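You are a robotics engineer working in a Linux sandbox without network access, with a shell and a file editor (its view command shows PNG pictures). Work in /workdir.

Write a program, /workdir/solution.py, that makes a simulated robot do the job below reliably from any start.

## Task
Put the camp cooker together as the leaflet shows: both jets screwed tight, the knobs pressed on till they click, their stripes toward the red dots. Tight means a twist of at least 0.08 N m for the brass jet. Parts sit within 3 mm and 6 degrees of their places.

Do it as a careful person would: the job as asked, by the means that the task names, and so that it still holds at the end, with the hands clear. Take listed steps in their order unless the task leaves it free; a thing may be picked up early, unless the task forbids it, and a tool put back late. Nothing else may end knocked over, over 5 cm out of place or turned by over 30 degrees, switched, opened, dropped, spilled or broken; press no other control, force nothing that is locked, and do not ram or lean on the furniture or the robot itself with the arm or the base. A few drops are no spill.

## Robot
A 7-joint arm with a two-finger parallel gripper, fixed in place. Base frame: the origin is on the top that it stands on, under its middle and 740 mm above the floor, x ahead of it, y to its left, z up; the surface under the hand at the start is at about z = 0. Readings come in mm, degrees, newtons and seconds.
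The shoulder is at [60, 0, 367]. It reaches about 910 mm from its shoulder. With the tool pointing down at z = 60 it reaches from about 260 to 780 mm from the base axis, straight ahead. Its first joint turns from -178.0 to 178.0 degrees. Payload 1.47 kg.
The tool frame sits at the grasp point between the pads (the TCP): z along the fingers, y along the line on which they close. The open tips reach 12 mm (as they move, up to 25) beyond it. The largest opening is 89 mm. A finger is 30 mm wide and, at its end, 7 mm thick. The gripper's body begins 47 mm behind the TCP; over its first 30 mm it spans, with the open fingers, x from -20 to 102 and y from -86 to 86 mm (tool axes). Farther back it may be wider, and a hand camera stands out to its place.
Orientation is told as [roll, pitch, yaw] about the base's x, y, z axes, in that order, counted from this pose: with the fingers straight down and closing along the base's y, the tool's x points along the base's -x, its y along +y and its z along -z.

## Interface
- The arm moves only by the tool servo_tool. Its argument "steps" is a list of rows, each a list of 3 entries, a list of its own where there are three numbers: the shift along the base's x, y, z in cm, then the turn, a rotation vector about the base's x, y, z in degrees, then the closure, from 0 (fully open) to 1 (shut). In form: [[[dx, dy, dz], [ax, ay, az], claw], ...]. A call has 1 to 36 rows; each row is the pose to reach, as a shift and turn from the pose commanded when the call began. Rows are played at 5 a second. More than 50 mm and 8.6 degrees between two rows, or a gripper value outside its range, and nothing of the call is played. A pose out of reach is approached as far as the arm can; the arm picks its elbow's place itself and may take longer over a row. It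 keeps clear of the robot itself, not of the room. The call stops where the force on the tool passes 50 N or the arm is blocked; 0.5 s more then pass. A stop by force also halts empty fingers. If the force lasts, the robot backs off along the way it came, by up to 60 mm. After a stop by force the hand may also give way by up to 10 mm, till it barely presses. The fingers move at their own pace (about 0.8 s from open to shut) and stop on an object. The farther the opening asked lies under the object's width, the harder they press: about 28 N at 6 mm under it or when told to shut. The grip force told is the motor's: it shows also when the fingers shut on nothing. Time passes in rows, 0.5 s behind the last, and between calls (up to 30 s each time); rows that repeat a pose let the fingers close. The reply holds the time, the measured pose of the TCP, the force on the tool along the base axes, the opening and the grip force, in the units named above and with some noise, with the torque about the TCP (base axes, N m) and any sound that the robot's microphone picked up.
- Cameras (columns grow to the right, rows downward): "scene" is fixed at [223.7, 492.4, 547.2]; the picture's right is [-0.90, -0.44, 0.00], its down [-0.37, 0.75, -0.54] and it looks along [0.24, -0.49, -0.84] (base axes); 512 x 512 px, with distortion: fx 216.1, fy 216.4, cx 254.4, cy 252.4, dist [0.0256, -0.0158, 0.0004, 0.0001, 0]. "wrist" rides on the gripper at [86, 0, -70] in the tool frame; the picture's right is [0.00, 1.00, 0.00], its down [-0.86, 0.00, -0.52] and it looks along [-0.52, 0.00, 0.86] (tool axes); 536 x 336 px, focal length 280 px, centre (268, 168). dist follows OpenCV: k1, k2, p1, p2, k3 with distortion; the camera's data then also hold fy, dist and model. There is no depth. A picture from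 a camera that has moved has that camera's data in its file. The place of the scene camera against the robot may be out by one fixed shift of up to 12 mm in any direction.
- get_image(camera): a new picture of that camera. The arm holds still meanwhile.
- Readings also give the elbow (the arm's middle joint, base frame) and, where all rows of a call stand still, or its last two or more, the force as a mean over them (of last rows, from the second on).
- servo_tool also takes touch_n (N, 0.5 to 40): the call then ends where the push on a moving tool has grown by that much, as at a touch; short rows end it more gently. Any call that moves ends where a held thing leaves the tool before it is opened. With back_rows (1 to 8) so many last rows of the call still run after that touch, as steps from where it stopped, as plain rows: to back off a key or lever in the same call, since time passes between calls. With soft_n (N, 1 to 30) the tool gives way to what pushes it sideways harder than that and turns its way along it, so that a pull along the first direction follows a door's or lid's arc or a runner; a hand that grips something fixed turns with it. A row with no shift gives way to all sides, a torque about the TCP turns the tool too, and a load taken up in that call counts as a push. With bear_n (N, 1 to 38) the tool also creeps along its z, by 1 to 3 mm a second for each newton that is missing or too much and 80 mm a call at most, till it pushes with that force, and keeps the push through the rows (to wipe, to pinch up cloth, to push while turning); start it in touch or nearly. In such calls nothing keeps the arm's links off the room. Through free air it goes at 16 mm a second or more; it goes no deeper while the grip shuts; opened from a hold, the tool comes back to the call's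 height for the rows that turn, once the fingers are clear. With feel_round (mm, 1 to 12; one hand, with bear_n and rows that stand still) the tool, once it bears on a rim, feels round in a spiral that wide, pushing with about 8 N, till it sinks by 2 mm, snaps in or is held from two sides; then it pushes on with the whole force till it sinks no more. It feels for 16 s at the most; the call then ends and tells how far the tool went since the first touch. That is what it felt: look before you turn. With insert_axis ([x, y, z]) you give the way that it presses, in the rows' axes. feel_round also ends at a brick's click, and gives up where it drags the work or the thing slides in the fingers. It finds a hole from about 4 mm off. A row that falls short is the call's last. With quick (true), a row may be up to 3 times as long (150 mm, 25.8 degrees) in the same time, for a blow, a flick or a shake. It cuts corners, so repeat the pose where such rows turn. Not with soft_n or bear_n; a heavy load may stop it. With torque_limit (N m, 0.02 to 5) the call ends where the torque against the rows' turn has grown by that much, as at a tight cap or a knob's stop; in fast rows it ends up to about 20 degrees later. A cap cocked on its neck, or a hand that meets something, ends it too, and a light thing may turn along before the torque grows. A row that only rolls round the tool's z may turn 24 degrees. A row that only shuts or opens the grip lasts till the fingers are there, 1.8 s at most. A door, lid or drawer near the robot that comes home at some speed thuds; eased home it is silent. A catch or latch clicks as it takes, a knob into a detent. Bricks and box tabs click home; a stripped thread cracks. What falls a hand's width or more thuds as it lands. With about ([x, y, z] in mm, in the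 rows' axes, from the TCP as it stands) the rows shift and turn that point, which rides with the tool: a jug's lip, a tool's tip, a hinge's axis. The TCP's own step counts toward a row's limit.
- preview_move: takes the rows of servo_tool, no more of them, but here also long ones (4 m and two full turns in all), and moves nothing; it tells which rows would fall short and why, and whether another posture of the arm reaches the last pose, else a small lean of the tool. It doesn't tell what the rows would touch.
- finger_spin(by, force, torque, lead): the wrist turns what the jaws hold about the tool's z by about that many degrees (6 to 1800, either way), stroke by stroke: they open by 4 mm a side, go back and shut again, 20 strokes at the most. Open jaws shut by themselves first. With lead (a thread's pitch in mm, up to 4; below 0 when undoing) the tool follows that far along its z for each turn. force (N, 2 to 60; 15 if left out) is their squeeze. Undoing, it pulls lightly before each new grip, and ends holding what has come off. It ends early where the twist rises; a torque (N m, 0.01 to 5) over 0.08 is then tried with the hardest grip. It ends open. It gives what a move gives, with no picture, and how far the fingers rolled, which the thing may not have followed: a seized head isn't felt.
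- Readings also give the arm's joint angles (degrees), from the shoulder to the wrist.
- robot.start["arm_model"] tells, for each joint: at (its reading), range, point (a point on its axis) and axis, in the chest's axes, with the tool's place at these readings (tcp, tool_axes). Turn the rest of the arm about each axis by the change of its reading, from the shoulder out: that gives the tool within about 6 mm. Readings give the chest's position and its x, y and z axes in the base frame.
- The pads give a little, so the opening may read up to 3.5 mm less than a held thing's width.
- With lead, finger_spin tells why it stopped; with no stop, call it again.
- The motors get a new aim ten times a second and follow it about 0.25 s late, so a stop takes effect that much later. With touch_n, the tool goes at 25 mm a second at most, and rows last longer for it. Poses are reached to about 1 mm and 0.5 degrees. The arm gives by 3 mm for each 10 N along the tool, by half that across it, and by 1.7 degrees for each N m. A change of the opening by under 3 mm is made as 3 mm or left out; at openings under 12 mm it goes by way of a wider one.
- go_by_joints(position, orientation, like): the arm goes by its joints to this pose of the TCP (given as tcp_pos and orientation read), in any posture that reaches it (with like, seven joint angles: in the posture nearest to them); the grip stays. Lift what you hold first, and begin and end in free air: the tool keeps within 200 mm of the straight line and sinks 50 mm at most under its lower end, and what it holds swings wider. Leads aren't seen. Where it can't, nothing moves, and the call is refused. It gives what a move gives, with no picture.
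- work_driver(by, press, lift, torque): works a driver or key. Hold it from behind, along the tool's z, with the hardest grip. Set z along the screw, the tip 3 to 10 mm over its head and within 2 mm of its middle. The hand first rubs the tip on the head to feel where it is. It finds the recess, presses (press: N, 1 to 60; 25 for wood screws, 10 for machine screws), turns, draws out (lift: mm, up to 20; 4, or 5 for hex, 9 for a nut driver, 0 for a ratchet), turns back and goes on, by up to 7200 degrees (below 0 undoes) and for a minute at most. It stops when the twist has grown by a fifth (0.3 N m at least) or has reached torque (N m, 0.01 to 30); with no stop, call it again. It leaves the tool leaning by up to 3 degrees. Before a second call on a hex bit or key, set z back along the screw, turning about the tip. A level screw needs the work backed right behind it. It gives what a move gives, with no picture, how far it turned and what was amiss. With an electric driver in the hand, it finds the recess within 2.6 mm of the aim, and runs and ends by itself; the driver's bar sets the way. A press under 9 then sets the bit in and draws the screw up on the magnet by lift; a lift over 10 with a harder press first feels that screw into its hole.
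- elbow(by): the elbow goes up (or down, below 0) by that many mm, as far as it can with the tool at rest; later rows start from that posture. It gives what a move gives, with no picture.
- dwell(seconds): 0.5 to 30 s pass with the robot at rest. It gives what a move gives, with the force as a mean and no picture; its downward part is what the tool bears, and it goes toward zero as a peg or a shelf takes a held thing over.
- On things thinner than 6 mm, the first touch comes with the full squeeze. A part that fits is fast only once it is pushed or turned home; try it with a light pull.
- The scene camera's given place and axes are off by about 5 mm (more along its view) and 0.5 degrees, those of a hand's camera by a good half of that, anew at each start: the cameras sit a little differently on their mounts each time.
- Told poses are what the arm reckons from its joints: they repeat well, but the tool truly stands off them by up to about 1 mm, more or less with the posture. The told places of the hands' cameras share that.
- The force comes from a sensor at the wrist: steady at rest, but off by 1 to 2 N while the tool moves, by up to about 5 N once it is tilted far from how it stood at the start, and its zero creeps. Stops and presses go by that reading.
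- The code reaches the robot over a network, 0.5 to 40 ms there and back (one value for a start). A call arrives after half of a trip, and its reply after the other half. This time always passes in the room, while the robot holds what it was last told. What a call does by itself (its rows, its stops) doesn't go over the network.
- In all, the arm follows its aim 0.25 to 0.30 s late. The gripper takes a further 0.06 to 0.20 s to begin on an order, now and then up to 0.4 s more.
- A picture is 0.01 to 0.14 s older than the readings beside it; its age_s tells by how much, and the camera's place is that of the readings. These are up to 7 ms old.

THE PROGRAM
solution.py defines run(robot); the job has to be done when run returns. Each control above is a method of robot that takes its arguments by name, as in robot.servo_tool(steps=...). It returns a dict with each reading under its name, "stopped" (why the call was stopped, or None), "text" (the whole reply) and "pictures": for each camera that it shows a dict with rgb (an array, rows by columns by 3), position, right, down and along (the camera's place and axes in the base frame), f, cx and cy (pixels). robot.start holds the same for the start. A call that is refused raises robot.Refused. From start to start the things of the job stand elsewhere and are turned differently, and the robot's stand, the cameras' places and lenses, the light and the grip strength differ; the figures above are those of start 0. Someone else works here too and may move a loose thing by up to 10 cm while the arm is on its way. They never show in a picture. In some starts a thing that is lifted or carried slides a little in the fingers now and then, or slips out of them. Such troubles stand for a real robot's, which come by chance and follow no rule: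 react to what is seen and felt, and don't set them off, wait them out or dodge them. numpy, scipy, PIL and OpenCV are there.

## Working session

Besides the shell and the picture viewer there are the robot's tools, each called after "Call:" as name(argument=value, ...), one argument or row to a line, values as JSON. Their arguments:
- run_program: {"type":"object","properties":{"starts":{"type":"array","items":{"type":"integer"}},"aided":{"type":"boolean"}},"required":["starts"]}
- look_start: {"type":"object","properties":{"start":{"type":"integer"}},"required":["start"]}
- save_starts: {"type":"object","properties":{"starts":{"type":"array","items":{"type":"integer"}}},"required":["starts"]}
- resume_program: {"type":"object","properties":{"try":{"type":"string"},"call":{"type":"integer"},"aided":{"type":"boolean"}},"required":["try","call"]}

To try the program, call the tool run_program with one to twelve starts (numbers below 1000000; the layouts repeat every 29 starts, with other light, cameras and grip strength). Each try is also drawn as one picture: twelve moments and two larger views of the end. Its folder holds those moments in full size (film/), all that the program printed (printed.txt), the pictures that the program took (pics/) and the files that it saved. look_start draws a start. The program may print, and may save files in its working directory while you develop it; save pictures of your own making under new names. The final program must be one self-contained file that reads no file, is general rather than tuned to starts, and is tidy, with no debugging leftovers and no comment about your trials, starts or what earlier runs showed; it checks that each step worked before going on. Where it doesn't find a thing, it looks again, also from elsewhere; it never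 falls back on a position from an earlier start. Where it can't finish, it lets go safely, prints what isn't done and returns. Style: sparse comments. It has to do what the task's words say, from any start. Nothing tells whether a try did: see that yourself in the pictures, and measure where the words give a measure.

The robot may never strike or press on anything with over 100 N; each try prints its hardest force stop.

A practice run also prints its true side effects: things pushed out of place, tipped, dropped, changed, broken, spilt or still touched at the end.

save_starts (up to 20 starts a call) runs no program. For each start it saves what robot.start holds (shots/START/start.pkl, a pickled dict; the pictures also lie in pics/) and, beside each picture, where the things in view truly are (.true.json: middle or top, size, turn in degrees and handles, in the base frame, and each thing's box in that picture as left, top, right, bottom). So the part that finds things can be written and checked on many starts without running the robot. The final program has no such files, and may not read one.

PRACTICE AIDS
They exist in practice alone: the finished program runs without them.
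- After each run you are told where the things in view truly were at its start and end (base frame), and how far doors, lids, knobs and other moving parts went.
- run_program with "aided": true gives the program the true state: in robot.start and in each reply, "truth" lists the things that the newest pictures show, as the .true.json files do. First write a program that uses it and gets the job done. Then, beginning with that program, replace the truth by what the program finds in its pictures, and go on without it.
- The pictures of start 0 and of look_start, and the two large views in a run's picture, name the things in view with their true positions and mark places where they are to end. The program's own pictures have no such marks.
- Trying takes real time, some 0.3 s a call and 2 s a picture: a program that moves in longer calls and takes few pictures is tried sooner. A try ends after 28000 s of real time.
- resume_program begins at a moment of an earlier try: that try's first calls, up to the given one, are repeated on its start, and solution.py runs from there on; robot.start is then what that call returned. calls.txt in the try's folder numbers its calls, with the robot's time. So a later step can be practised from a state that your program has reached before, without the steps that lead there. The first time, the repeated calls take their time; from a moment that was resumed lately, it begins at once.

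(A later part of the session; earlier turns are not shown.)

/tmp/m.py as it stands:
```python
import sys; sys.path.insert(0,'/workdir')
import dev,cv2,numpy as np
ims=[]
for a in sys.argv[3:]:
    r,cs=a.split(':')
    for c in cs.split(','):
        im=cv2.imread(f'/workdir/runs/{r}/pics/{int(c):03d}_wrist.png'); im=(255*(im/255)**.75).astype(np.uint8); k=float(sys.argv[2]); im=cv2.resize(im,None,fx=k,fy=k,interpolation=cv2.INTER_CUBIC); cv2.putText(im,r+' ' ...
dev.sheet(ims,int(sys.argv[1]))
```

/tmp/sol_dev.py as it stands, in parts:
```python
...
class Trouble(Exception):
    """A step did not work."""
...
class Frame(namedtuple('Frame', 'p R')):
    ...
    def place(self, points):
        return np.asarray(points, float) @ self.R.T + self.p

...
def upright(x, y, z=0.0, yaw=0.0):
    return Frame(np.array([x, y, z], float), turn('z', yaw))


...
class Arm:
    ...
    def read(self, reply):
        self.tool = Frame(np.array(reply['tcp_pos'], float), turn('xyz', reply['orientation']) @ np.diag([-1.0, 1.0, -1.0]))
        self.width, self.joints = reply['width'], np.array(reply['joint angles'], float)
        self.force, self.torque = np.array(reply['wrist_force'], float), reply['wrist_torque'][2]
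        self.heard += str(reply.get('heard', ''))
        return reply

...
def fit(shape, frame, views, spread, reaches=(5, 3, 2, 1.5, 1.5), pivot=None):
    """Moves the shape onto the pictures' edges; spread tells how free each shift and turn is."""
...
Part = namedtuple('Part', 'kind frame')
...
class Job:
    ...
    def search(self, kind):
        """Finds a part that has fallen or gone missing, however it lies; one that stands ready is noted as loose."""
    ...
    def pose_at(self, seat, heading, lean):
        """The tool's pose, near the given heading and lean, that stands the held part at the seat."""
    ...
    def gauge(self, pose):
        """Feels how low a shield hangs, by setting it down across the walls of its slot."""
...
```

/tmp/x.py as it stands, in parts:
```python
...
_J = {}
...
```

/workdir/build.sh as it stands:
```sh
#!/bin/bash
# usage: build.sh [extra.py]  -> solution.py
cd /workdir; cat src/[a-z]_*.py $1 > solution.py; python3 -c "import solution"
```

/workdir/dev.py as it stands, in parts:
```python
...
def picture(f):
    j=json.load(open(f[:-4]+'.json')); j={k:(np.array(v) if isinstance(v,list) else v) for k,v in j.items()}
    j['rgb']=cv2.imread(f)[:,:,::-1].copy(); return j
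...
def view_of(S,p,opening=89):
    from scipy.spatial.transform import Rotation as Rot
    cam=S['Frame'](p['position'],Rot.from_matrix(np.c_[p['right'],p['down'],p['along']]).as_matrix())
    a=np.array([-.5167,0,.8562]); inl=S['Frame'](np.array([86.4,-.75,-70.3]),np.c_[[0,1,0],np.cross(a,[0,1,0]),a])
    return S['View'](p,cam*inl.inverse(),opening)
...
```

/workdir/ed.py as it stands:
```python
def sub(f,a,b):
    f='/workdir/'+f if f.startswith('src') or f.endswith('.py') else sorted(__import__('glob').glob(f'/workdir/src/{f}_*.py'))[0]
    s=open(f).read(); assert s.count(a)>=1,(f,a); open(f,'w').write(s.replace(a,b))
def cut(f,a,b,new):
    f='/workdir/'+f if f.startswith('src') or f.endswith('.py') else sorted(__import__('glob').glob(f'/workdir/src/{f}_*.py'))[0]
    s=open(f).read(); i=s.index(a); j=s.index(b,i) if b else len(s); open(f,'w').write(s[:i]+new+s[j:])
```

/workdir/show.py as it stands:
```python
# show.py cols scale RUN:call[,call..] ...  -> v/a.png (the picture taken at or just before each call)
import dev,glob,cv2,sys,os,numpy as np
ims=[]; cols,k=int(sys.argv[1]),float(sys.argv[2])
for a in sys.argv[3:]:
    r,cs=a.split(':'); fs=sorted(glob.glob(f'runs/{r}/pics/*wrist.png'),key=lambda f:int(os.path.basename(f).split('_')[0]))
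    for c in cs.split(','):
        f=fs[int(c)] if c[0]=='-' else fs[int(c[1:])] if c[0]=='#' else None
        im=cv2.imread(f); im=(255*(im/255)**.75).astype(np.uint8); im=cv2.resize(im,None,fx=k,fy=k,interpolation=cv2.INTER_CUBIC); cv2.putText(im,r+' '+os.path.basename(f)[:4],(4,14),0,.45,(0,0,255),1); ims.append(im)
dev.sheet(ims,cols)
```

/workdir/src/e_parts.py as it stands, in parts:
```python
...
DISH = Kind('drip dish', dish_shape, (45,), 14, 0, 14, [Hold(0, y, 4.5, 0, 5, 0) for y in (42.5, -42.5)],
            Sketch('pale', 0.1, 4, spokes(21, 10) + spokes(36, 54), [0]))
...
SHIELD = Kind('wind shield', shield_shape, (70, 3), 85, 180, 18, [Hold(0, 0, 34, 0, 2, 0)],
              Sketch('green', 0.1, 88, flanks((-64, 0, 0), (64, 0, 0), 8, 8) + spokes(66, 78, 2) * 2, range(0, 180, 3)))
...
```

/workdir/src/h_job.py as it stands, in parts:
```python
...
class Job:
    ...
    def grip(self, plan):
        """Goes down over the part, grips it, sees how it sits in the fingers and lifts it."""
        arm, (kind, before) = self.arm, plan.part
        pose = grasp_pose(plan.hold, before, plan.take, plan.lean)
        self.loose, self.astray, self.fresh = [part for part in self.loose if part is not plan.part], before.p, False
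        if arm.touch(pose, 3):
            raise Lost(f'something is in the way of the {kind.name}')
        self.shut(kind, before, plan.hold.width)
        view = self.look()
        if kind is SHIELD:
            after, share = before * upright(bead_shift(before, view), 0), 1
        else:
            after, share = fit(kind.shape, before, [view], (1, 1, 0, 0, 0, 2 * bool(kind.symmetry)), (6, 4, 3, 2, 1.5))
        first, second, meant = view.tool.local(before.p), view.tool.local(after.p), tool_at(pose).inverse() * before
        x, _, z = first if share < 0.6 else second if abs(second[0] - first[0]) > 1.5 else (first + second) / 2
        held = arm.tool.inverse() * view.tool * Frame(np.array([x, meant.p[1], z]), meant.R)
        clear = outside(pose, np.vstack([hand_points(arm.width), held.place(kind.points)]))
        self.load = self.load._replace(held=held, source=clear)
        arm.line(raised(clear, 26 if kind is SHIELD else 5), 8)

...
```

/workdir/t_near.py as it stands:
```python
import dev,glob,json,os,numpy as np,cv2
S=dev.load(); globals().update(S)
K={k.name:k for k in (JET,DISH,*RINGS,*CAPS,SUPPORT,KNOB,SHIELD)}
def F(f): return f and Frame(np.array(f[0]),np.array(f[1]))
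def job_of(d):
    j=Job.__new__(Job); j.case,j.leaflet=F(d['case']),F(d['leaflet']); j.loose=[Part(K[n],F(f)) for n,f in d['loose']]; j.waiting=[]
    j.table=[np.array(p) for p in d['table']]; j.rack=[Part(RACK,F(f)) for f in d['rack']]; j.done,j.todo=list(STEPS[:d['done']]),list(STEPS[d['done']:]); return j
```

View /workdir/v/a.png

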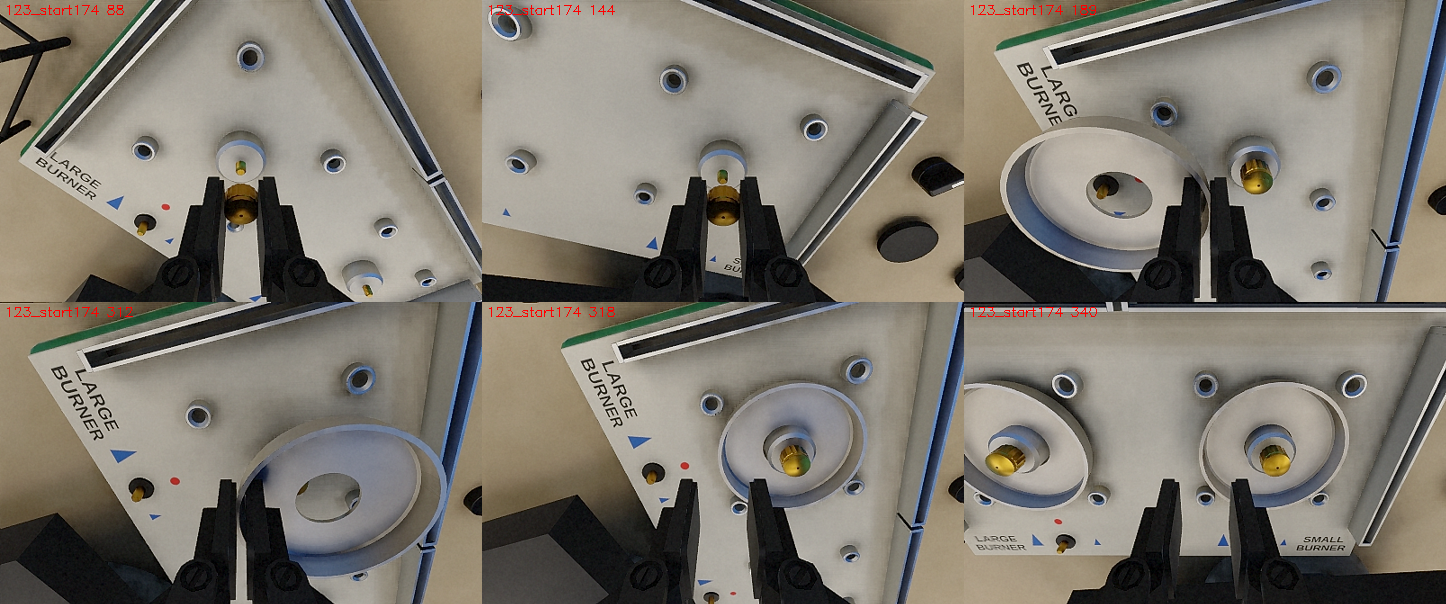

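```bash
cd /workdir && python3 /tmp/m.py 3 0.9 123_start178:615,617,626,630,646,657; python3 - <<'E'
import glob,re,collections,numpy as np
D=collections.defaultdict(list)
for f in sorted(glob.glob('/workdir/runs/*/log.txt')):
    if int(f.split('/')[3][:3])<49: continue
    kind=None
    for l in open(f,errors='ignore'):
        m=re.search(r'\] ([A-Z][A-Z ]+[A-Z]) \[.*cost',l)
        if m: kind=m[1]
        if re.search(r'\]\s+grip \[',l): D[kind].append((float(l.split()[-1]),f.split('/')[3],l.split(']')[0]))
for k,v in D.items():
    v.sort(); print(k,len(v),'median %.2f'%v[len(v)//2][0],[(a,b) for a,b,c in v[:5]])
E
```

```text
BRASS JET 238 median 0.47 [(0.0, '101_start139'), (0.05, '071_start73'), (0.15, '098_start52'), (0.18, '100_start139'), (0.18, '111_start82')]
DRIP DISH 182 median 0.89 [(0.52, '049_start33'), (0.63, '066_start75'), (0.68, '075_start103'), (0.71, '066_start75'), (0.71, '070_start67')]
LARGE BURNER RING 89 median 0.72 [(0.48, '049_start40'), (0.5, '071_start89'), (0.5, '075_start105'), (0.51, '071_start76'), (0.53, '111_start82')]
SMALL BURNER RING 85 median 0.75 [(0.51, '049_start33'), (0.51, '074_start98'), (0.52, '068_start62'), (0.53, '055_start42'), (0.54, '055_start36')]
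LARGE BURNER CAP 87 median 0.59 [(0.19, '110_start152'), (0.39, '074_start100'), (0.4, '075_start103'), (0.41, '098_start78'), (0.43, '066_start74')]
SMALL BURNER CAP 79 median 0.51 [(0.28, '055_start37'), (0.35, '049_start33'), (0.35, '068_start66'), (0.37, '071_start92'), (0.4, '055_start31')]
PAN SUPPORT 158 median 0.73 [(0.43, '098_start52'), (0.43, '112_start51'), (0.46, '070_start67'), (0.46, '070_start67'), (0.46, '098_start52')]
GAS KNOB 210 median 0.59 [(0.07, '114_start55'), (0.37, '075_start102'), (0.37, '114_start55'), (0.39, '068_start66'), (0.4, '071_start73')]
WIND SHIELD 224 median 0.81 [(0.22, '070_start70'), (0.22, '071_start89'), (0.28, '071_start76'), (0.31, '070_start67'), (0.33, '055_start30')]
None 2 median 0.36 [(0.12, '065_start31'), (0.36, '065_start45')]
```

View /workdir/v/a.png

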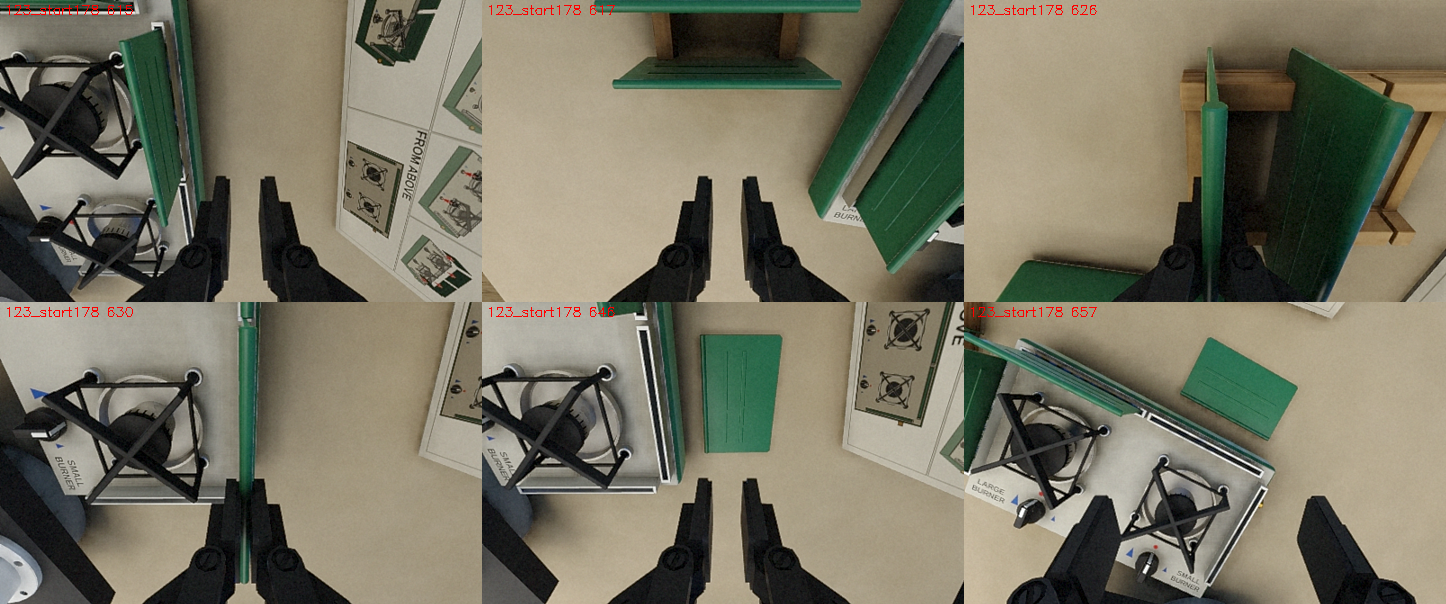

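```bash
cd /workdir && sed -n '/    def seat(/,/self.let_go()/p' src/h_job.py; grep -n "Hold(" src/e_parts.py | cut -c1-170; cat > /tmp/c.py <<'E'
import sys; sys.path.insert(0,'/workdir')
import os; os.chdir('/workdir')
exec(open('t_near.py').read())
for c,side in ((183,1),(183,-1),(305,1),(305,-1)):
    p=dev.picture(f'runs/123_start174/pics/{c:03d}_wrist.png'); v=dev.view_of(S,p,2.5); out=[]
    for dx in (-2,0,2):
      for dy in (-2,0,2):
        f=upright(*v.tool.place([dx,side*44+dy,20])[:2]); out.append(round(fit(DISH.shape,f,[v],(1,1,0,0,0,0),(6,4,3,2,1.5))[1],2))
    print(c,side,[float(o) for o in out])
E
python3 /tmp/c.py; python3 - <<'E'
import glob,re
for f in sorted(glob.glob('/workdir/runs/*/log.txt')):
    if int(f.split('/')[3][:3])<67: continue
    L=open(f,errors='ignore').read().split('\n'); kind=None
    for i,l in enumerate(L):
        m=re.search(r'\] ([A-Z][A-Z ]+[A-Z]) \[.*cost',l)
        if m: kind=m[1]
        if kind=='WIND SHIELD' and 'check_case' in l and i+1<len(L) and 'touch' in L[i+1] and any('check_load' in x for x in L[i-3:i]):
            z=float(re.search(r'touch \[(.*?)\]',L[i+1])[1].split()[2])-14
            if abs(z)>4: print(f.split('/')[3],'slide %.0f'%z,L[i+1].split()[-1],[x.split(']',1)[1][:50] for x in L[i+2:i+40] if 'TROUBLE' in x][:1])
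E
```

```text
    def seat(self, plan, seat):
        arm, kind = self.arm, plan.part.kind
        heading = plan.seat.yaw + plan.leave + plan.hold.heading
        self.travel(raised(self.pose_at(self.case * seat, heading, plan.lean), kind.entry + kind.sag + 20))
        view = self.look()
        self.check_load(view)
        self.check_case(view)
        arm.heard, place = '', self.case * seat
        if kind is SHIELD:
            self.gauge(self.pose_at(place, heading, plan.lean))
        (self.thread if kind in (JET, KNOB) else self.lower)(self.pose_at(place, heading, plan.lean))
        if kind is JET:
            return self.screw(place)
        if kind is KNOB:
            self.press()
        self.let_go()
87:    return Kind(name, ring_shape(radius + 0.05), (radius,), 34, 0, 12.5, [Hold(0, 0, 19, 0, 2 * radius, 0)],
92:    return Kind(name, cap_shape(radius - 0.1), (radius,), 15, 0, 7, [Hold(0, 0, 3.5, 0, 2 * radius, 6)],
96:JET = Kind('brass jet', jet_shape, (8,), 13, 0, 8, [Hold(0, 0, 2.5, 0, 16, 8)], Sketch('yellow', 0.4, 7, spokes(4, 13), [0]))
98:DISH = Kind('drip dish', dish_shape, (45,), 14, 0, 14, [Hold(0, y, 4.5, 0, 5, 0) for y in (42.5, -42.5)],
102:SUPPORT = Kind('pan support', support_shape, (45, 45), 62, 90, 8, [Hold(0, 0, 48, 0, 37, 0)],
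106:KNOB = Kind('gas knob', knob_shape, (15,), 25, 360, 9, [Hold(0, 0, 11.3, heading, 10, 8) for heading in (0, 180)],
108:KNOB.spare_holds = [Hold(0, 0, 2.5, heading, 29.4, 8) for heading in range(0, 360, 30)]
109:SHIELD = Kind('wind shield', shield_shape, (70, 3), 85, 180, 18, [Hold(0, 0, 34, 0, 2, 0)],
111:SHIELD.spare_holds, SHIELD.slack, SHIELD.sag, SHIELD.leans = [Hold(0, 0, 60, 0, 6, 0)], 13.0, 38.0, LEANS[:11]
183 1 [0.0, 0.0, 0.01, 0.01, 0.01, 0.0, 0.0, 0.0, 0.0]
183 -1 [0.43, 0.44, 0.23, 0.38, 0.43, 0.41, 0.37, 0.37, 0.34]
305 1 [0.55, 0.5, 0.39, 0.54, 0.51, 0.42, 0.44, 0.38, 0.46]
305 -1 [0.03, 0.06, 0.06, 0.06, 0.03, 0.05, 0.05, 0.04, 0.02]
067_start74 slide 25 5.5 []
067_start74 slide 35 5.5 []
070_start67 slide 43 6.0 []
097_start49 slide 6 1.9 [' TROUBLE the wind shield does not go into its seat']
097_start49 slide 43 1.9 [' TROUBLE the wind shield does not seem to sit in i']
097_start50 slide 13 2.0 []
097_start50 slide 12 2.0 []
097_start50 slide 13 2.0 [' TROUBLE the wind shield does not go into its seat']
097_start50 slide 11 2.0 [' TROUBLE the wind shield does not go into its seat']
097_start50 slide 10 2.0 []
097_start50 slide 10 2.0 []
```

```bash
cd /workdir && ./py <<'E'
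from ed import *
sub('h','''        first, second, meant = view.tool''','''        if kind is DISH and share < 0.2:
            self.load = None
            raise Trouble('the drip dish does not show where it should be held')
        first, second, meant = view.tool''')
sub('h','''        if kind is SHIELD:
            self.gauge(self.pose_at(place, heading, plan.lean))
''','''        if kind is SHIELD:
            if arm.width > plan.hold.width + 2:
                raise Trouble('the wind shield has slid down to its bead')
            self.gauge(self.pose_at(place, heading, plan.lean))
''')
E
(cat dbg.py drill2.py verdict.py; cat <<'E'
_SLIDE={12:40,14:40,15:40}; _J['lines']=0
_FLIP={2}
_g3=Job.grip
def _flip(job,plan):
    if len(job.done) in _FLIP:
        _FLIP.clear(); old=plan.part
        f=old.frame*upright(0,0,0,plan.take)*upright(0,2*plan.hold.y)*upright(0,0,0,-plan.take)
        plan=plan._replace(part=Part(old.kind,f),hold=plan.hold._replace(y=-plan.hold.y)); job.loose=[plan.part if p is old else p for p in job.loose]
    _g3(job,plan)
Job.grip=_flip
E
) > /tmp/x.py && ./build.sh /tmp/x.py
```

```text
(no output)
```

Call:
run_program(
  starts=[110,111,112],
  aided=true,
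)

```text
start 110: the program ran to its end; ended at 1715 s after 937 calls; force stops 0; side effects: none; picture: runs/124_start110/film.png
truly, at the start (base frame, mm): cooker case middle [317.0, 93.0, 39.0], turned -89.0 degrees; drip dish middle [152.0, 572.0, 7.0], turned -15.0 degrees; large burner ring middle [383.0, -308.0, 17.0], turned 139.0 degrees; large burner cap middle [184.0, -275.0, 8.0], turned 80.0 degrees; pan support middle [116.0, 354.0, 31.0], turned 163.0 degrees; drip dish middle [502.0, -185.0, 7.0], turned 151.0 degrees; small burner ring middle [374.0, -132.0, 17.0], turned 1.0 degrees; small burner cap middle [264.0, -403.0, 8.0], turned 89.0 degrees; pan support middle [546.0, -346.0, 31.0], turned -12.0 degrees; wind shield middle [250.0, 424.0, 49.0], turned -124.0 degrees; wind shield middle [285.0, 401.0, 49.0], turned -124.0 degrees; wind shield middle [320.0, 377.0, 49.0], turned -124.0 degrees; wind shield middle [355.0, 354.0, 49.0], turned -124.0 degrees; brass jet middle [21.0, -204.0, 7.0], turned -170.0 degrees; gas knob middle [291.0, -205.0, 13.0], turned 35.0 degrees; brass jet middle [261.0, -115.0, 7.0], turned -165.0 degrees
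truly, at the end (base frame, mm): cooker case middle [316.0, 93.0, 39.0], turned -89.0 degrees; drip dish middle [330.0, 20.0, 62.0], turned -94.0 degrees; large burner ring middle [326.0, 181.0, 74.0], turned -150.0 degrees; large burner cap middle [326.0, 181.0, 93.0], turned -179.0 degrees; pan support middle [326.0, 180.0, 86.0], turned 91.0 degrees; drip dish middle [326.0, 181.0, 62.0], turned -169.0 degrees; small burner ring middle [330.0, 21.0, 74.0], turned 52.0 degrees; small burner cap middle [330.0, 20.0, 93.0], turned 151.0 degrees; pan support middle [330.0, 21.0, 86.0], turned 1.0 degrees; wind shield middle [251.0, 424.0, 49.0], turned -124.0 degrees; wind shield middle [285.0, 400.0, 49.0], turned -124.0 degrees; wind shield middle [92.0, 418.0, 2.0], turned -104.0 degrees; wind shield middle [355.0, 354.0, 49.0], turned -124.0 degrees; gas knob middle [232.0, 178.0, 70.0], turned -89.0 degrees; gas knob middle [236.0, 18.0, 70.0], turned -89.0 degrees; cooker leaflet middle [553.0, 225.0, 133.0], turned -89.0 degrees
Trying again: the drip dish does not show where it should be held
Trying again: the wind shield has slid down to its bead
Trying again: the wind shield does not go into its seat
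Trying again: the wind shield does not go into its seat
Trying again: the wind shield does not go into its seat
Trying again: the wind shield does not go into its seat
Trying again: the wind shield does not go into its seat
Trying again: the wind shield does not go into its seat
Trying again: the wind shield slipped out of the fingers
tilts [0, 0, 89, 0]
VERDICT 11 gas knob [-159.8    0.1    0. ] tilt 0 yaw -0; 12 wind shield [-92.7  37.4 -48.7] tilt 0 yaw 55; 13 wind shield [-176.7  -48.5  -48.7] tilt 0 yaw -35; 14 wind shield [-328.5  -48.5  -48.7] tilt 0 yaw -35; 15 wind shield [-412.5   37.4  -48.7] tilt 0 yaw 55

END 1714.8 todo []

start 111: the program ran to its end; ended at 1347 s after 699 calls; force stops 0; side effects: none; picture: runs/124_start111/film.png
truly, at the start (base frame, mm): cooker case middle [175.0, 301.0, 39.0], turned -43.0 degrees; drip dish middle [-253.0, 417.0, 7.0], turned -132.0 degrees; large burner ring middle [597.0, 333.0, 17.0], turned -40.0 degrees; large burner cap middle [429.0, -17.0, 8.0], turned 39.0 degrees; pan support middle [-122.0, 473.0, 31.0], turned 18.0 degrees; drip dish middle [403.0, 156.0, 7.0], turned 27.0 degrees; small burner ring middle [574.0, 21.0, 17.0], turned -39.0 degrees; small burner cap middle [431.0, -155.0, 8.0], turned 76.0 degrees; pan support middle [514.0, 275.0, 31.0], turned 27.0 degrees; wind shield middle [-7.0, 577.0, 49.0], turned -19.0 degrees; wind shield middle [7.0, 617.0, 49.0], turned -19.0 degrees; wind shield middle [21.0, 656.0, 49.0], turned -19.0 degrees; wind shield middle [34.0, 696.0, 49.0], turned -19.0 degrees; brass jet middle [241.0, -128.0, 7.0], turned 41.0 degrees; gas knob middle [356.0, 61.0, 13.0], turned -91.0 degrees; brass jet middle [266.0, 19.0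, 7.0], turned 137.0 degrees
truly, at the end (base frame, mm): cooker case middle [175.0, 301.0, 39.0], turned -43.0 degrees; drip dish middle [237.0, 260.0, 62.0], turned 147.0 degrees; large burner ring middle [119.0, 370.0, 74.0], turned 0.0 degrees; large burner cap middle [120.0, 370.0, 93.0], turned 119.0 degrees; pan support middle [120.0, 369.0, 86.0], turned -43.0 degrees; drip dish middle [120.0, 369.0, 62.0], turned 76.0 degrees; small burner ring middle [237.0, 260.0, 74.0], turned 10.0 degrees; small burner cap middle [237.0, 260.0, 93.0], turned 156.0 degrees; pan support middle [236.0, 260.0, 86.0], turned 137.0 degrees; wind shield middle [289.0, 321.0, 98.0], turned -43.0 degrees; wind shield middle [291.0, 203.0, 98.0], turned -133.0 degrees; wind shield middle [178.0, 425.0, 98.0], turned -43.0 degrees; wind shield middle [58.0, 421.0, 98.0], turned -133.0 degrees; gas knob middle [56.0, 301.0, 70.0], turned -42.0 degrees; gas knob middle [172.0, 191.0, 70.0], turned -43.0 degrees; cooker leaflet middle [348.0, 519.0, 133.0], turned -49.0 degrees
Trying again: the drip dish does not show where it should be held
Trying again: the drip dish was not gripped
Trying again: the wind shield has slid down to its bead
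Trying again: the wind shield has slid down to its bead
Trying again: the wind shield has slid down to its bead
tilts [1, 1, 3, 0]
VERDICT 11 gas knob [-159.9    0.4    0. ] tilt 0 yaw 1

END 1346.6 todo []

start 112: the program ran to its end; ended at 1424 s after 746 calls; force stops 0; side effects: none; picture: runs/124_start112/film.png
truly, at the start (base frame, mm): cooker case middle [297.0, 61.0, 39.0], turned -84.0 degrees; drip dish middle [200.0, 557.0, 7.0], turned -117.0 degrees; large burner ring middle [375.0, -387.0, 17.0], turned 83.0 degrees; large burner cap middle [74.0, -204.0, 8.0], turned -159.0 degrees; pan support middle [195.0, 373.0, 31.0], turned -34.0 degrees; drip dish middle [552.0, -217.0, 7.0], turned -13.0 degrees; small burner ring middle [367.0, -176.0, 17.0], turned -118.0 degrees; small burner cap middle [209.0, -290.0, 8.0], turned 19.0 degrees; pan support middle [547.0, -354.0, 31.0], turned 171.0 degrees; wind shield middle [383.0, 417.0, 49.0], turned -65.0 degrees; wind shield middle [421.0, 436.0, 49.0], turned -65.0 degrees; wind shield middle [459.0, 454.0, 49.0], turned -65.0 degrees; wind shield middle [497.0, 472.0, 49.0], turned -65.0 degrees; brass jet middle [460.0, -41.0, 7.0], turned 132.0 degrees; gas knob middle [220.0, -174.0, 13.0], turned 7.0 degrees; brass jet middle [428.0, -169.0, 7.0], turned 152.0 degrees
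truly, at the end (base frame, mm): cooker case middle [296.0, 61.0, 39.0], turned -84.0 degrees; drip dish middle [315.0, -11.0, 62.0], turned 169.0 degrees; large burner ring middle [298.0, 148.0, 74.0], turned 169.0 degrees; large burner cap middle [298.0, 148.0, 93.0], turned -33.0 degrees; pan support middle [298.0, 149.0, 86.0], turned -84.0 degrees; drip dish middle [298.0, 149.0, 62.0], turned 32.0 degrees; small burner ring middle [315.0, -10.0, 74.0], turned -92.0 degrees; small burner cap middle [315.0, -11.0, 93.0], turned 75.0 degrees; pan support middle [316.0, -11.0, 86.0], turned -174.0 degrees; wind shield middle [286.0, 226.0, 98.0], turned -174.0 degrees; wind shield middle [381.0, 153.0, 98.0], turned -84.0 degrees; wind shield middle [396.0, 2.0, 98.0], turned 96.0 degrees; wind shield middle [318.0, -91.0, 98.0], turned -174.0 degrees; gas knob middle [222.0, -20.0, 70.0], turned -84.0 degrees; gas knob middle [205.0, 139.0, 70.0], turned -84.0 degrees; cooker leaflet middle [628.0, 119.0, 133.0], turned -87.0 degrees
Trying again: the drip dish does not show where it should be held
Trying again: the wind shield has slid down to its bead
Trying again: the wind shield does not go into its seat
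Trying again: the wind shield does not go into its seat
Trying again: the wind shield has slid down to its bead
Trying again: the wind shield has slid down to its bead
tilts [2, 0, 0, 0]
VERDICT all right

END 1424.1 todo []
```

```bash
cd /workdir; for s in 110 112; do echo == $s; sed -n '/WIND SHIELD/,$p' runs/124_start$s/log.txt | awk '/touch/{n++; if(n>3) next; print; next} {n=0; print}' | cut -c1-130 | head -44; done; grep -a SURVEY runs/124_start110/log.txt runs/098_start52/log.txt | cut -c1-190
```

```text
== 110
[409 #72 869s] WIND SHIELD [320.8 376.4] cost 8 lean 0  r457 b55 t0 r367 b45 t-43
[414 #73 876s]     again [ 0.6  0.1 -0. ] 0.3
[422 #74 891s]     shift -0.6 [array([ 0. ,  0.1, 43. ])]
[428 #74 899s] LEANS slid 40 5.6
[429 #74 900s]     width 5.6
[431 #75 905s]     check_load [-0.   0.8 -1.5] [0. 0. 0.] 0.19
[431 #75 905s] LEANS check [0. 0. 0.] 5.6
[431 #75 905s]     check_case [0.1 0.2 0.1] [-0.  0. -0.] 0.49
[431 #75 905s] TROUBLE the wind shield has slid down to its bead
[431 #75 905s] LEANS regrip
[435 #75 913s]     touch [ 0.5  0.5 56.2] [ 0.1 -0.4 -0.4] w 5.6
[441 #76 920s]     shift -14.0 [array([21.3,  0. , 43. ])]
[445 #77 928s]     check_load [0. 0. 0.] [0. 0. 0.] 0.00
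[445 #77 928s] LEANS check [0. 0. 0.] 1.9
[445 #77 928s]     check_case [ 0.4 -0.1 -0. ] [ 0.  0. -0.] 0.51
[447 #77 936s]     touch [-0.1  0.  13.5] [ 0.7 -0.3 -0.1] w 1.9
[450 #77 941s]     touch [ 0.  -0.1 24.4] [ 0.  -0.1  0. ] w 1.9
[453 #77 944s]     touch [ 0.3 -0.5 23.9] [ 0.5 -0.5  0.1] w 1.9
[496 #77 994s] TROUBLE the wind shield does not go into its seat
[496 #77 994s] LEANS regrip
[501 #77 1009s]     touch [ 0.4  0.4 14.9] [ 0.3 -0.1 -0.7] w 1.9
[507 #78 1016s]     shift -14.0 [array([32.5, -0.1, 43. ])]
[511 #79 1024s]     check_load [0. 0. 0.] [0. 0. 0.] 0.00
[511 #79 1024s] LEANS check [0. 0. 0.] 1.9
[511 #79 1024s]     check_case [-0.1 -0.1  0.2] [-0.  0.  0.] 0.52
[513 #79 1032s]     touch [-0.1  0.1 13.7] [ 0.2 -0.6 -0.5] w 1.9
[516 #79 1037s]     touch [-0.3 -0.6 23.7] [ 0.3 -0.5 -0.2] w 1.9
[519 #79 1041s]     touch [ 0.5  0.3 23.5] [ 0.4 -0.5 -0.5] w 1.9
[562 #79 1091s] TROUBLE the wind shield does not go into its seat
[562 #79 1091s] LEANS regrip
[565 #79 1105s]     touch [ 0.5  0.3 15. ] [ 0.3 -0.3  0.2] w 1.9
[571 #80 1112s]     shift -14.0 [array([44.7,  0.1, 43. ])]
[575 #81 1120s]     check_load [0. 0. 0.] [0. 0. 0.] 0.00
[575 #81 1120s] LEANS check [0. 0. 0.] 1.9
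[575 #81 1120s]     check_case [0.1 0.2 0. ] [ 0. -0. -0.] 0.52
[577 #81 1128s]     touch [-0.3 -0.1 13.6] [ 0.2 -0.4 -0.2] w 1.9
[580 #81 1133s]     touch [ 0.5  0.1 23.1] [-0.1 -0.7  0.1] w 1.9
[583 #81 1137s]     touch [-0.3  0.1 23.5] [ 0.3 -0.2 -0.3] w 1.9
[626 #81 1187s] TROUBLE the wind shield does not go into its seat
[626 #81 1187s] LEANS regrip
[631 #81 1203s]     touch [ 0.   0.8 14.9] [-0.1  0.4 -0.1] w 1.9
[637 #82 1211s]     shift -14.0 [array([59. , -0.5, 43. ])]
[641 #83 1218s]     check_load [0. 0. 0.] [0. 0. 0.] 0.00
[641 #83 1218s] LEANS check [0. 0. 0.] 1.9
== 112
[391 #70 837s] WIND SHIELD [384.5 417.1] cost 8 lean 0  r528 b52 t63 r320 b45 t-39
[396 #71 846s]     again [ 1.8  0.  -0. ] 0.1
[404 #72 860s]     shift -1.2 [array([-0.8,  0.1, 43. ])]
[410 #72 869s] LEANS slid 40 6.1
[411 #72 870s]     width 6.1
[414 #73 877s]     check_load [-0.   1.   0.5] [ 0. -0.  0.] 0.18
[414 #73 877s] LEANS check [0. 0. 0.] 6.1
[414 #73 877s]     check_case [0.5 0.2 0.2] [-0.  0.  0.] 0.52
[414 #73 877s] TROUBLE the wind shield has slid down to its bead
[414 #73 877s] LEANS regrip
[416 #73 883s]     touch [ 0.4  0.4 55.6] [ 0.  -0.1  0.6] w 6.1
[422 #74 891s]     shift 6.4 [array([ 0.2,  0.1, 43. ])]
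[425 #75 896s]     check_load [-0.   0.5 -1.3] [0. 0. 0.] 0.32
[425 #75 896s] LEANS check [0. 0. 0.] 2.1
[425 #75 896s]     check_case [ 0.2 -0.3  0.2] [-0.  0. -0.] 0.62
[427 #75 905s]     touch [ 0.  -0.2 14. ] [-0.2 -0.2 -0.5] w 2.1
[430 #75 909s]     touch [-0.3 -0.5 23.8] [ 0.1 -0.4 -0.4] w 2.1
[433 #75 913s]     touch [-0.4  0.4 23.4] [ 0.2 -0.5 -0.1] w 2.1
[476 #75 963s] TROUBLE the wind shield does not go into its seat
[476 #75 963s] LEANS regrip
[478 #75 975s]     touch [-0.2  0.2 14.8] [-0.1 -0.4 -0.4] w 2.1
[484 #76 982s]     shift 5.2 [array([-4.7,  0.7, 43. ])]
[487 #77 988s]     check_load [0.  0.2 0.6] [0. 0. 0.] 0.20
[487 #77 988s] LEANS check [0. 0. 0.] 2.1
[487 #77 988s]     check_case [0.2 0.1 0.2] [-0.  0. -0.] 0.60
[489 #77 996s]     touch [-0.4 -0.4 14.1] [ 0.5 -0.2 -0.3] w 2.1
[492 #77 1001s]     touch [-0.2  0.1 24.1] [ 0.3 -0.5  0.3] w 2.1
[495 #77 1004s]     touch [ 0.1 -0.3 24.9] [ 0.2 -0.4 -0.2] w 2.1
[538 #77 1054s] TROUBLE the wind shield does not go into its seat
[538 #77 1054s] LEANS regrip
[540 #77 1066s]     touch [-0.2  0.2 14.5] [ 0.2 -0.4  0.3] w 2.1
[546 #78 1073s]     shift -8.8 [array([-9.2,  0.5, 43. ])]
[549 #79 1079s]     check_load [-0.   0.8 -1.8] [0. 0. 0.] 0.64
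[549 #79 1079s] LEANS check [-0.   0.7  0. ] 2.1
[549 #79 1079s]     check_case [-0.2  0.3  0.4] [-0.  0.  0.] 0.59
[551 #79 1088s]     touch [-0.2 -0.4 13.9] [ 0.1 -0.4 -1.6] w 2.1
[554 #79 1096s]     touch [-0.2 -0.4  6. ] [ 0.8 -0.7 -0.6] w 2.1
[559 #80 1102s] FACE 0.29 [25 23] [ 94.   61.5 216.9]
[559 #80 1102s] WIND SHIELD [422.6 435.7] cost 10 lean 0  r566 b50 t65 r355 b25 t70
[561 #81 1105s]     again [1.2 0.6 0. ] 0.1
[569 #82 1120s]     shift -0.7 [array([-0.7, -0.3, 43. ])]
[570 #82 1121s]     width 2.1
[572 #83 1128s]     check_load [ 0.   0.4 -1.3] [0. 0. 0.] 0.65
[572 #83 1128s] LEANS check [0.  0.4 0. ] 2.1
runs/124_start110/log.txt:[50 #14 69s] SURVEY 16 of 16 [319.5  99.8   0. ] -88.8 [ 1.3 -1.2  0.1 -0.  -0.1  0.  -0.   0.  -0.1] [454. 224.   0.]
runs/124_start110/log.txt:[865 #99 1538s] SURVEY 3 of 4 [318.8 100.1  -0.2] -88.6 [ 1.3 -1.2  0.1 -0.  -0.1  0.  -0.   0.  -0.1] [454. 222.   0.]
runs/098_start52/log.txt:[50 #14 67s] SURVEY 16 of 16 [319.4  99.4   0. ] -88.6 [ 1.1 -1.  -6.8  0.1  0.1 -0.1  0.1  0.1 -0.3] [454. 224.   0.]
runs/098_start52/log.txt:[89 #25 132s] SURVEY 16 of 16 [319.4  99.4   0. ] -88.6 [ 1.1 -1.  -6.8  0.1  0.1 -0.1  0.1  0.1 -0.3] [456. 224.   0.]
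runs/098_start52/log.txt:[152 #44 267s] SURVEY 16 of 16 [319.4  99.4   0. ] -88.6 [ 1.1 -1.  -6.8  0.1  0.1 -0.1  0.1  0.1 -0.3] [456. 224.   0.]
runs/098_start52/log.txt:[193 #58 377s] SURVEY 16 of 16 [319.4  99.4   0. ] -88.6 [ 1.1 -1.  -6.8  0.1  0.1 -0.1  0.1  0.1 -0.3] [456. 224.   0.]
```

```bash
cd /workdir && python3 show.py 3 0.9 124_start110:#74,#75,#76,#77 124_start112:#73,#74,#75,#76,#78; grep -a "shift" runs/124_start11[12]/log.txt runs/11[2589]*/log.txt runs/12[02]*/log.txt | awk -F'shift' '{print $2}' | sed 's/array//; s/[][(),]/ /g' | awk '{printf "%s/%s  ",$1,$2}'
```

```text
0.5/0.8  -14.0/-14.8  -0.7/-0.8  -0.4/-0.4  0.3/0.8  1.3/0.5  0.6/0.8  -1.2/-0.8  6.4/0.2  5.2/-4.7  -8.8/-9.2  -0.7/-0.7  -0.8/-0.7  -1.1/-0.1  -1.0/-0.8  4.9/-0.5  -1.0/-0.3  -0.8/-0.3  -1.0/-0.8  1.0/1.5  2.6/-0.6  -0.8/-0.8  1.6/1.9  0.8/1.7  0.8/1.6  8.3/8.3  1.5/1.4  -0.2/-0.  1.4/1.4  0.9/1.3  1.4/1.5  3.2/3.5  1.0/1.7  0.2/0.2  0.7/0.5  0.5/0.7  3.6/4.  0.2/-0.1  -1.0/0.4  -0.5/0.7  -0.6/0.6  0.2/1.  -0.6/0.3  0.4/0.2  -0.6/-0.1  -1.1/-0.8  -1.1/-1.4  -0.2/-0.1  0.6/0.8  -0.0/0.1  -0.1/-0.2  -0.5/-1.  0.1/0.1  0.6/0.6  -0.0/0.3  0.1/0.4  
```

View /workdir/v/a.png

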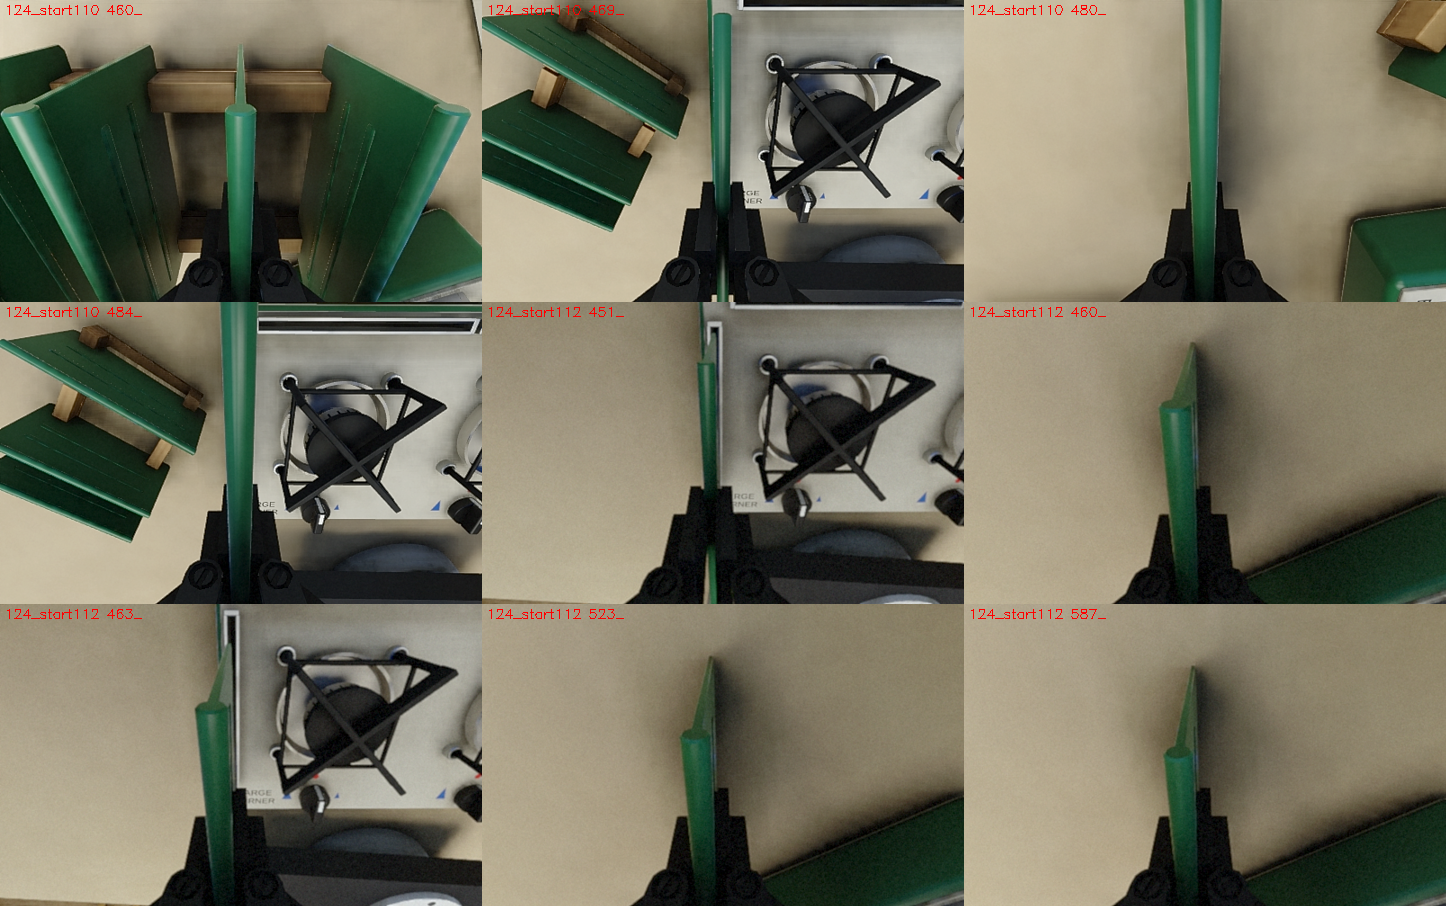

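```bash
cd /workdir; ls; diff -r src src_bak15; grep -n "def bead_shift" -A45 src/f_find.py
```

```text
_tmp.py
base.py
build.sh
cal.pkl
cand
cand3_0.pkl
cand3_1.pkl
dbg.py
dev.py
dlog.sh
drill0.py
drill1.py
drill2.py
drops.py
ed.py
exp1.py
geo1.py
geo2.py
geo3.py
ik.py
kin.py
pics
py
reg.sh
resume.sh
rs.sh
runs
shots
show.py
show2.py
side.pkl
solution.py
src
src_bak1
src_bak10
src_bak11
src_bak12
src_bak13
src_bak14
src_bak15
src_bak2
src_bak3
src_bak4
src_bak5
src_bak6
src_bak7
src_bak8
src_bak9
src_v1
start0
t26.py
t_again.py
t_again2.py
t_cal.py
t_cal2.py
t_cal3.py
t_cand.py
t_cand2.py
t_cand3.py
t_case.py
t_corner.py
t_corner2.py
t_corner3.py
t_corner4.py
t_cover.py
t_det.py
t_drag.py
t_draw.py
t_find.py
t_fing.py
t_fuse.py
t_hop.py
t_jet.py
t_leaf.py
t_leaf2.py
t_leaf3.py
t_lean.py
t_near.py
t_near2.py
t_plan.py
t_plate.py
t_rest.py
t_route.py
t_seek.py
t_side.py
t_side2.py
t_slide.py
t_stray.py
t_surv.py
t_swing.py
t_tab.py
tools_mont.py
truth.pkl
v
verdict.py
vis0.py
x1.py
x2.py
x3.py
x4.py
x5.py
x6.py
x7.py
x8.py
x9.py
xbase.py
xflat.py
xj.py
xk.py
xplate.py
xq.py
xstash.py
xwall.py
diff -r src/h_job.py src_bak15/h_job.py
267,269d266
<         if kind is DISH and share < 0.2:
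<             self.load = None
<             raise Trouble('the drip dish does not show where it should be held')
438,439d434
<             if arm.width > plan.hold.width + 2:
<                 raise Trouble('the wind shield has slid down to its bead')
92:def bead_shift(frame, view):
93-    """How far along its length a held shield is from the frame, by where the green of its bead ends."""
94-    end, shifts = np.sign(frame.local(view.camera.p)[0]), np.arange(-14, 14, 0.1)
95-    points = frame.place([[(end * (70 + shift), y, 79.8) for shift in shifts] for y in (-2, 2)])
96-    red, green, _ = np.log(view.sample(view.rgb, view.project(points)) + 20).mean(0).T
97-    return end * shifts[np.cumsum(np.sign(green - red - (green - red)[-30:].mean() - 0.12)).argmax()]
98-
99-
100-Part = namedtuple('Part', 'kind frame')
101-
102-
103-def overlap(a, b):
104-    along, across, _ = np.abs(a.frame.local(b.frame.p))
105-    return np.hypot(max(along - 70 * (a.kind is b.kind is SHIELD), 0), across) < max(min(a.kind.half), min(b.kind.half), 20)
106-
107-
108-def find_parts(top, wanted, allowed, ruled_out):
109-    """Up to the wanted number of each kind, from the surest down."""
110-    candidates = []
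111-    for kind in {kind.name: kind for kind in wanted}.values():
112-        for score, frame in top.peaks(kind.sketch, {JET: 70, KNOB: 12}.get(kind, wanted.count(kind) + 4), allowed):
113-            views = best_views(top.views, frame.p + kind.height * UP)
114-            if not views or any(other.kind is kind and overlap(other, Part(kind, frame)) for other in ruled_out):
115-                continue
116-            frame, share = measure(kind, raised(frame, RACK_FLOOR * (kind is SHIELD)), views)
117-            if score > 0.45 - 0.1 * (share > 0.9) and share > 0.4:
118-                candidates.append((score * share ** 2, Part(kind, frame)))
119-    parts, wanted = [], list(wanted)
120-    for _, part in sorted(candidates, key=lambda c: -c[0]):
121-        if part.kind in wanted and not any(overlap(other, part) for other in parts):
122-            wanted.remove(part.kind)
123-            parts.append(part)
124-    return parts
```

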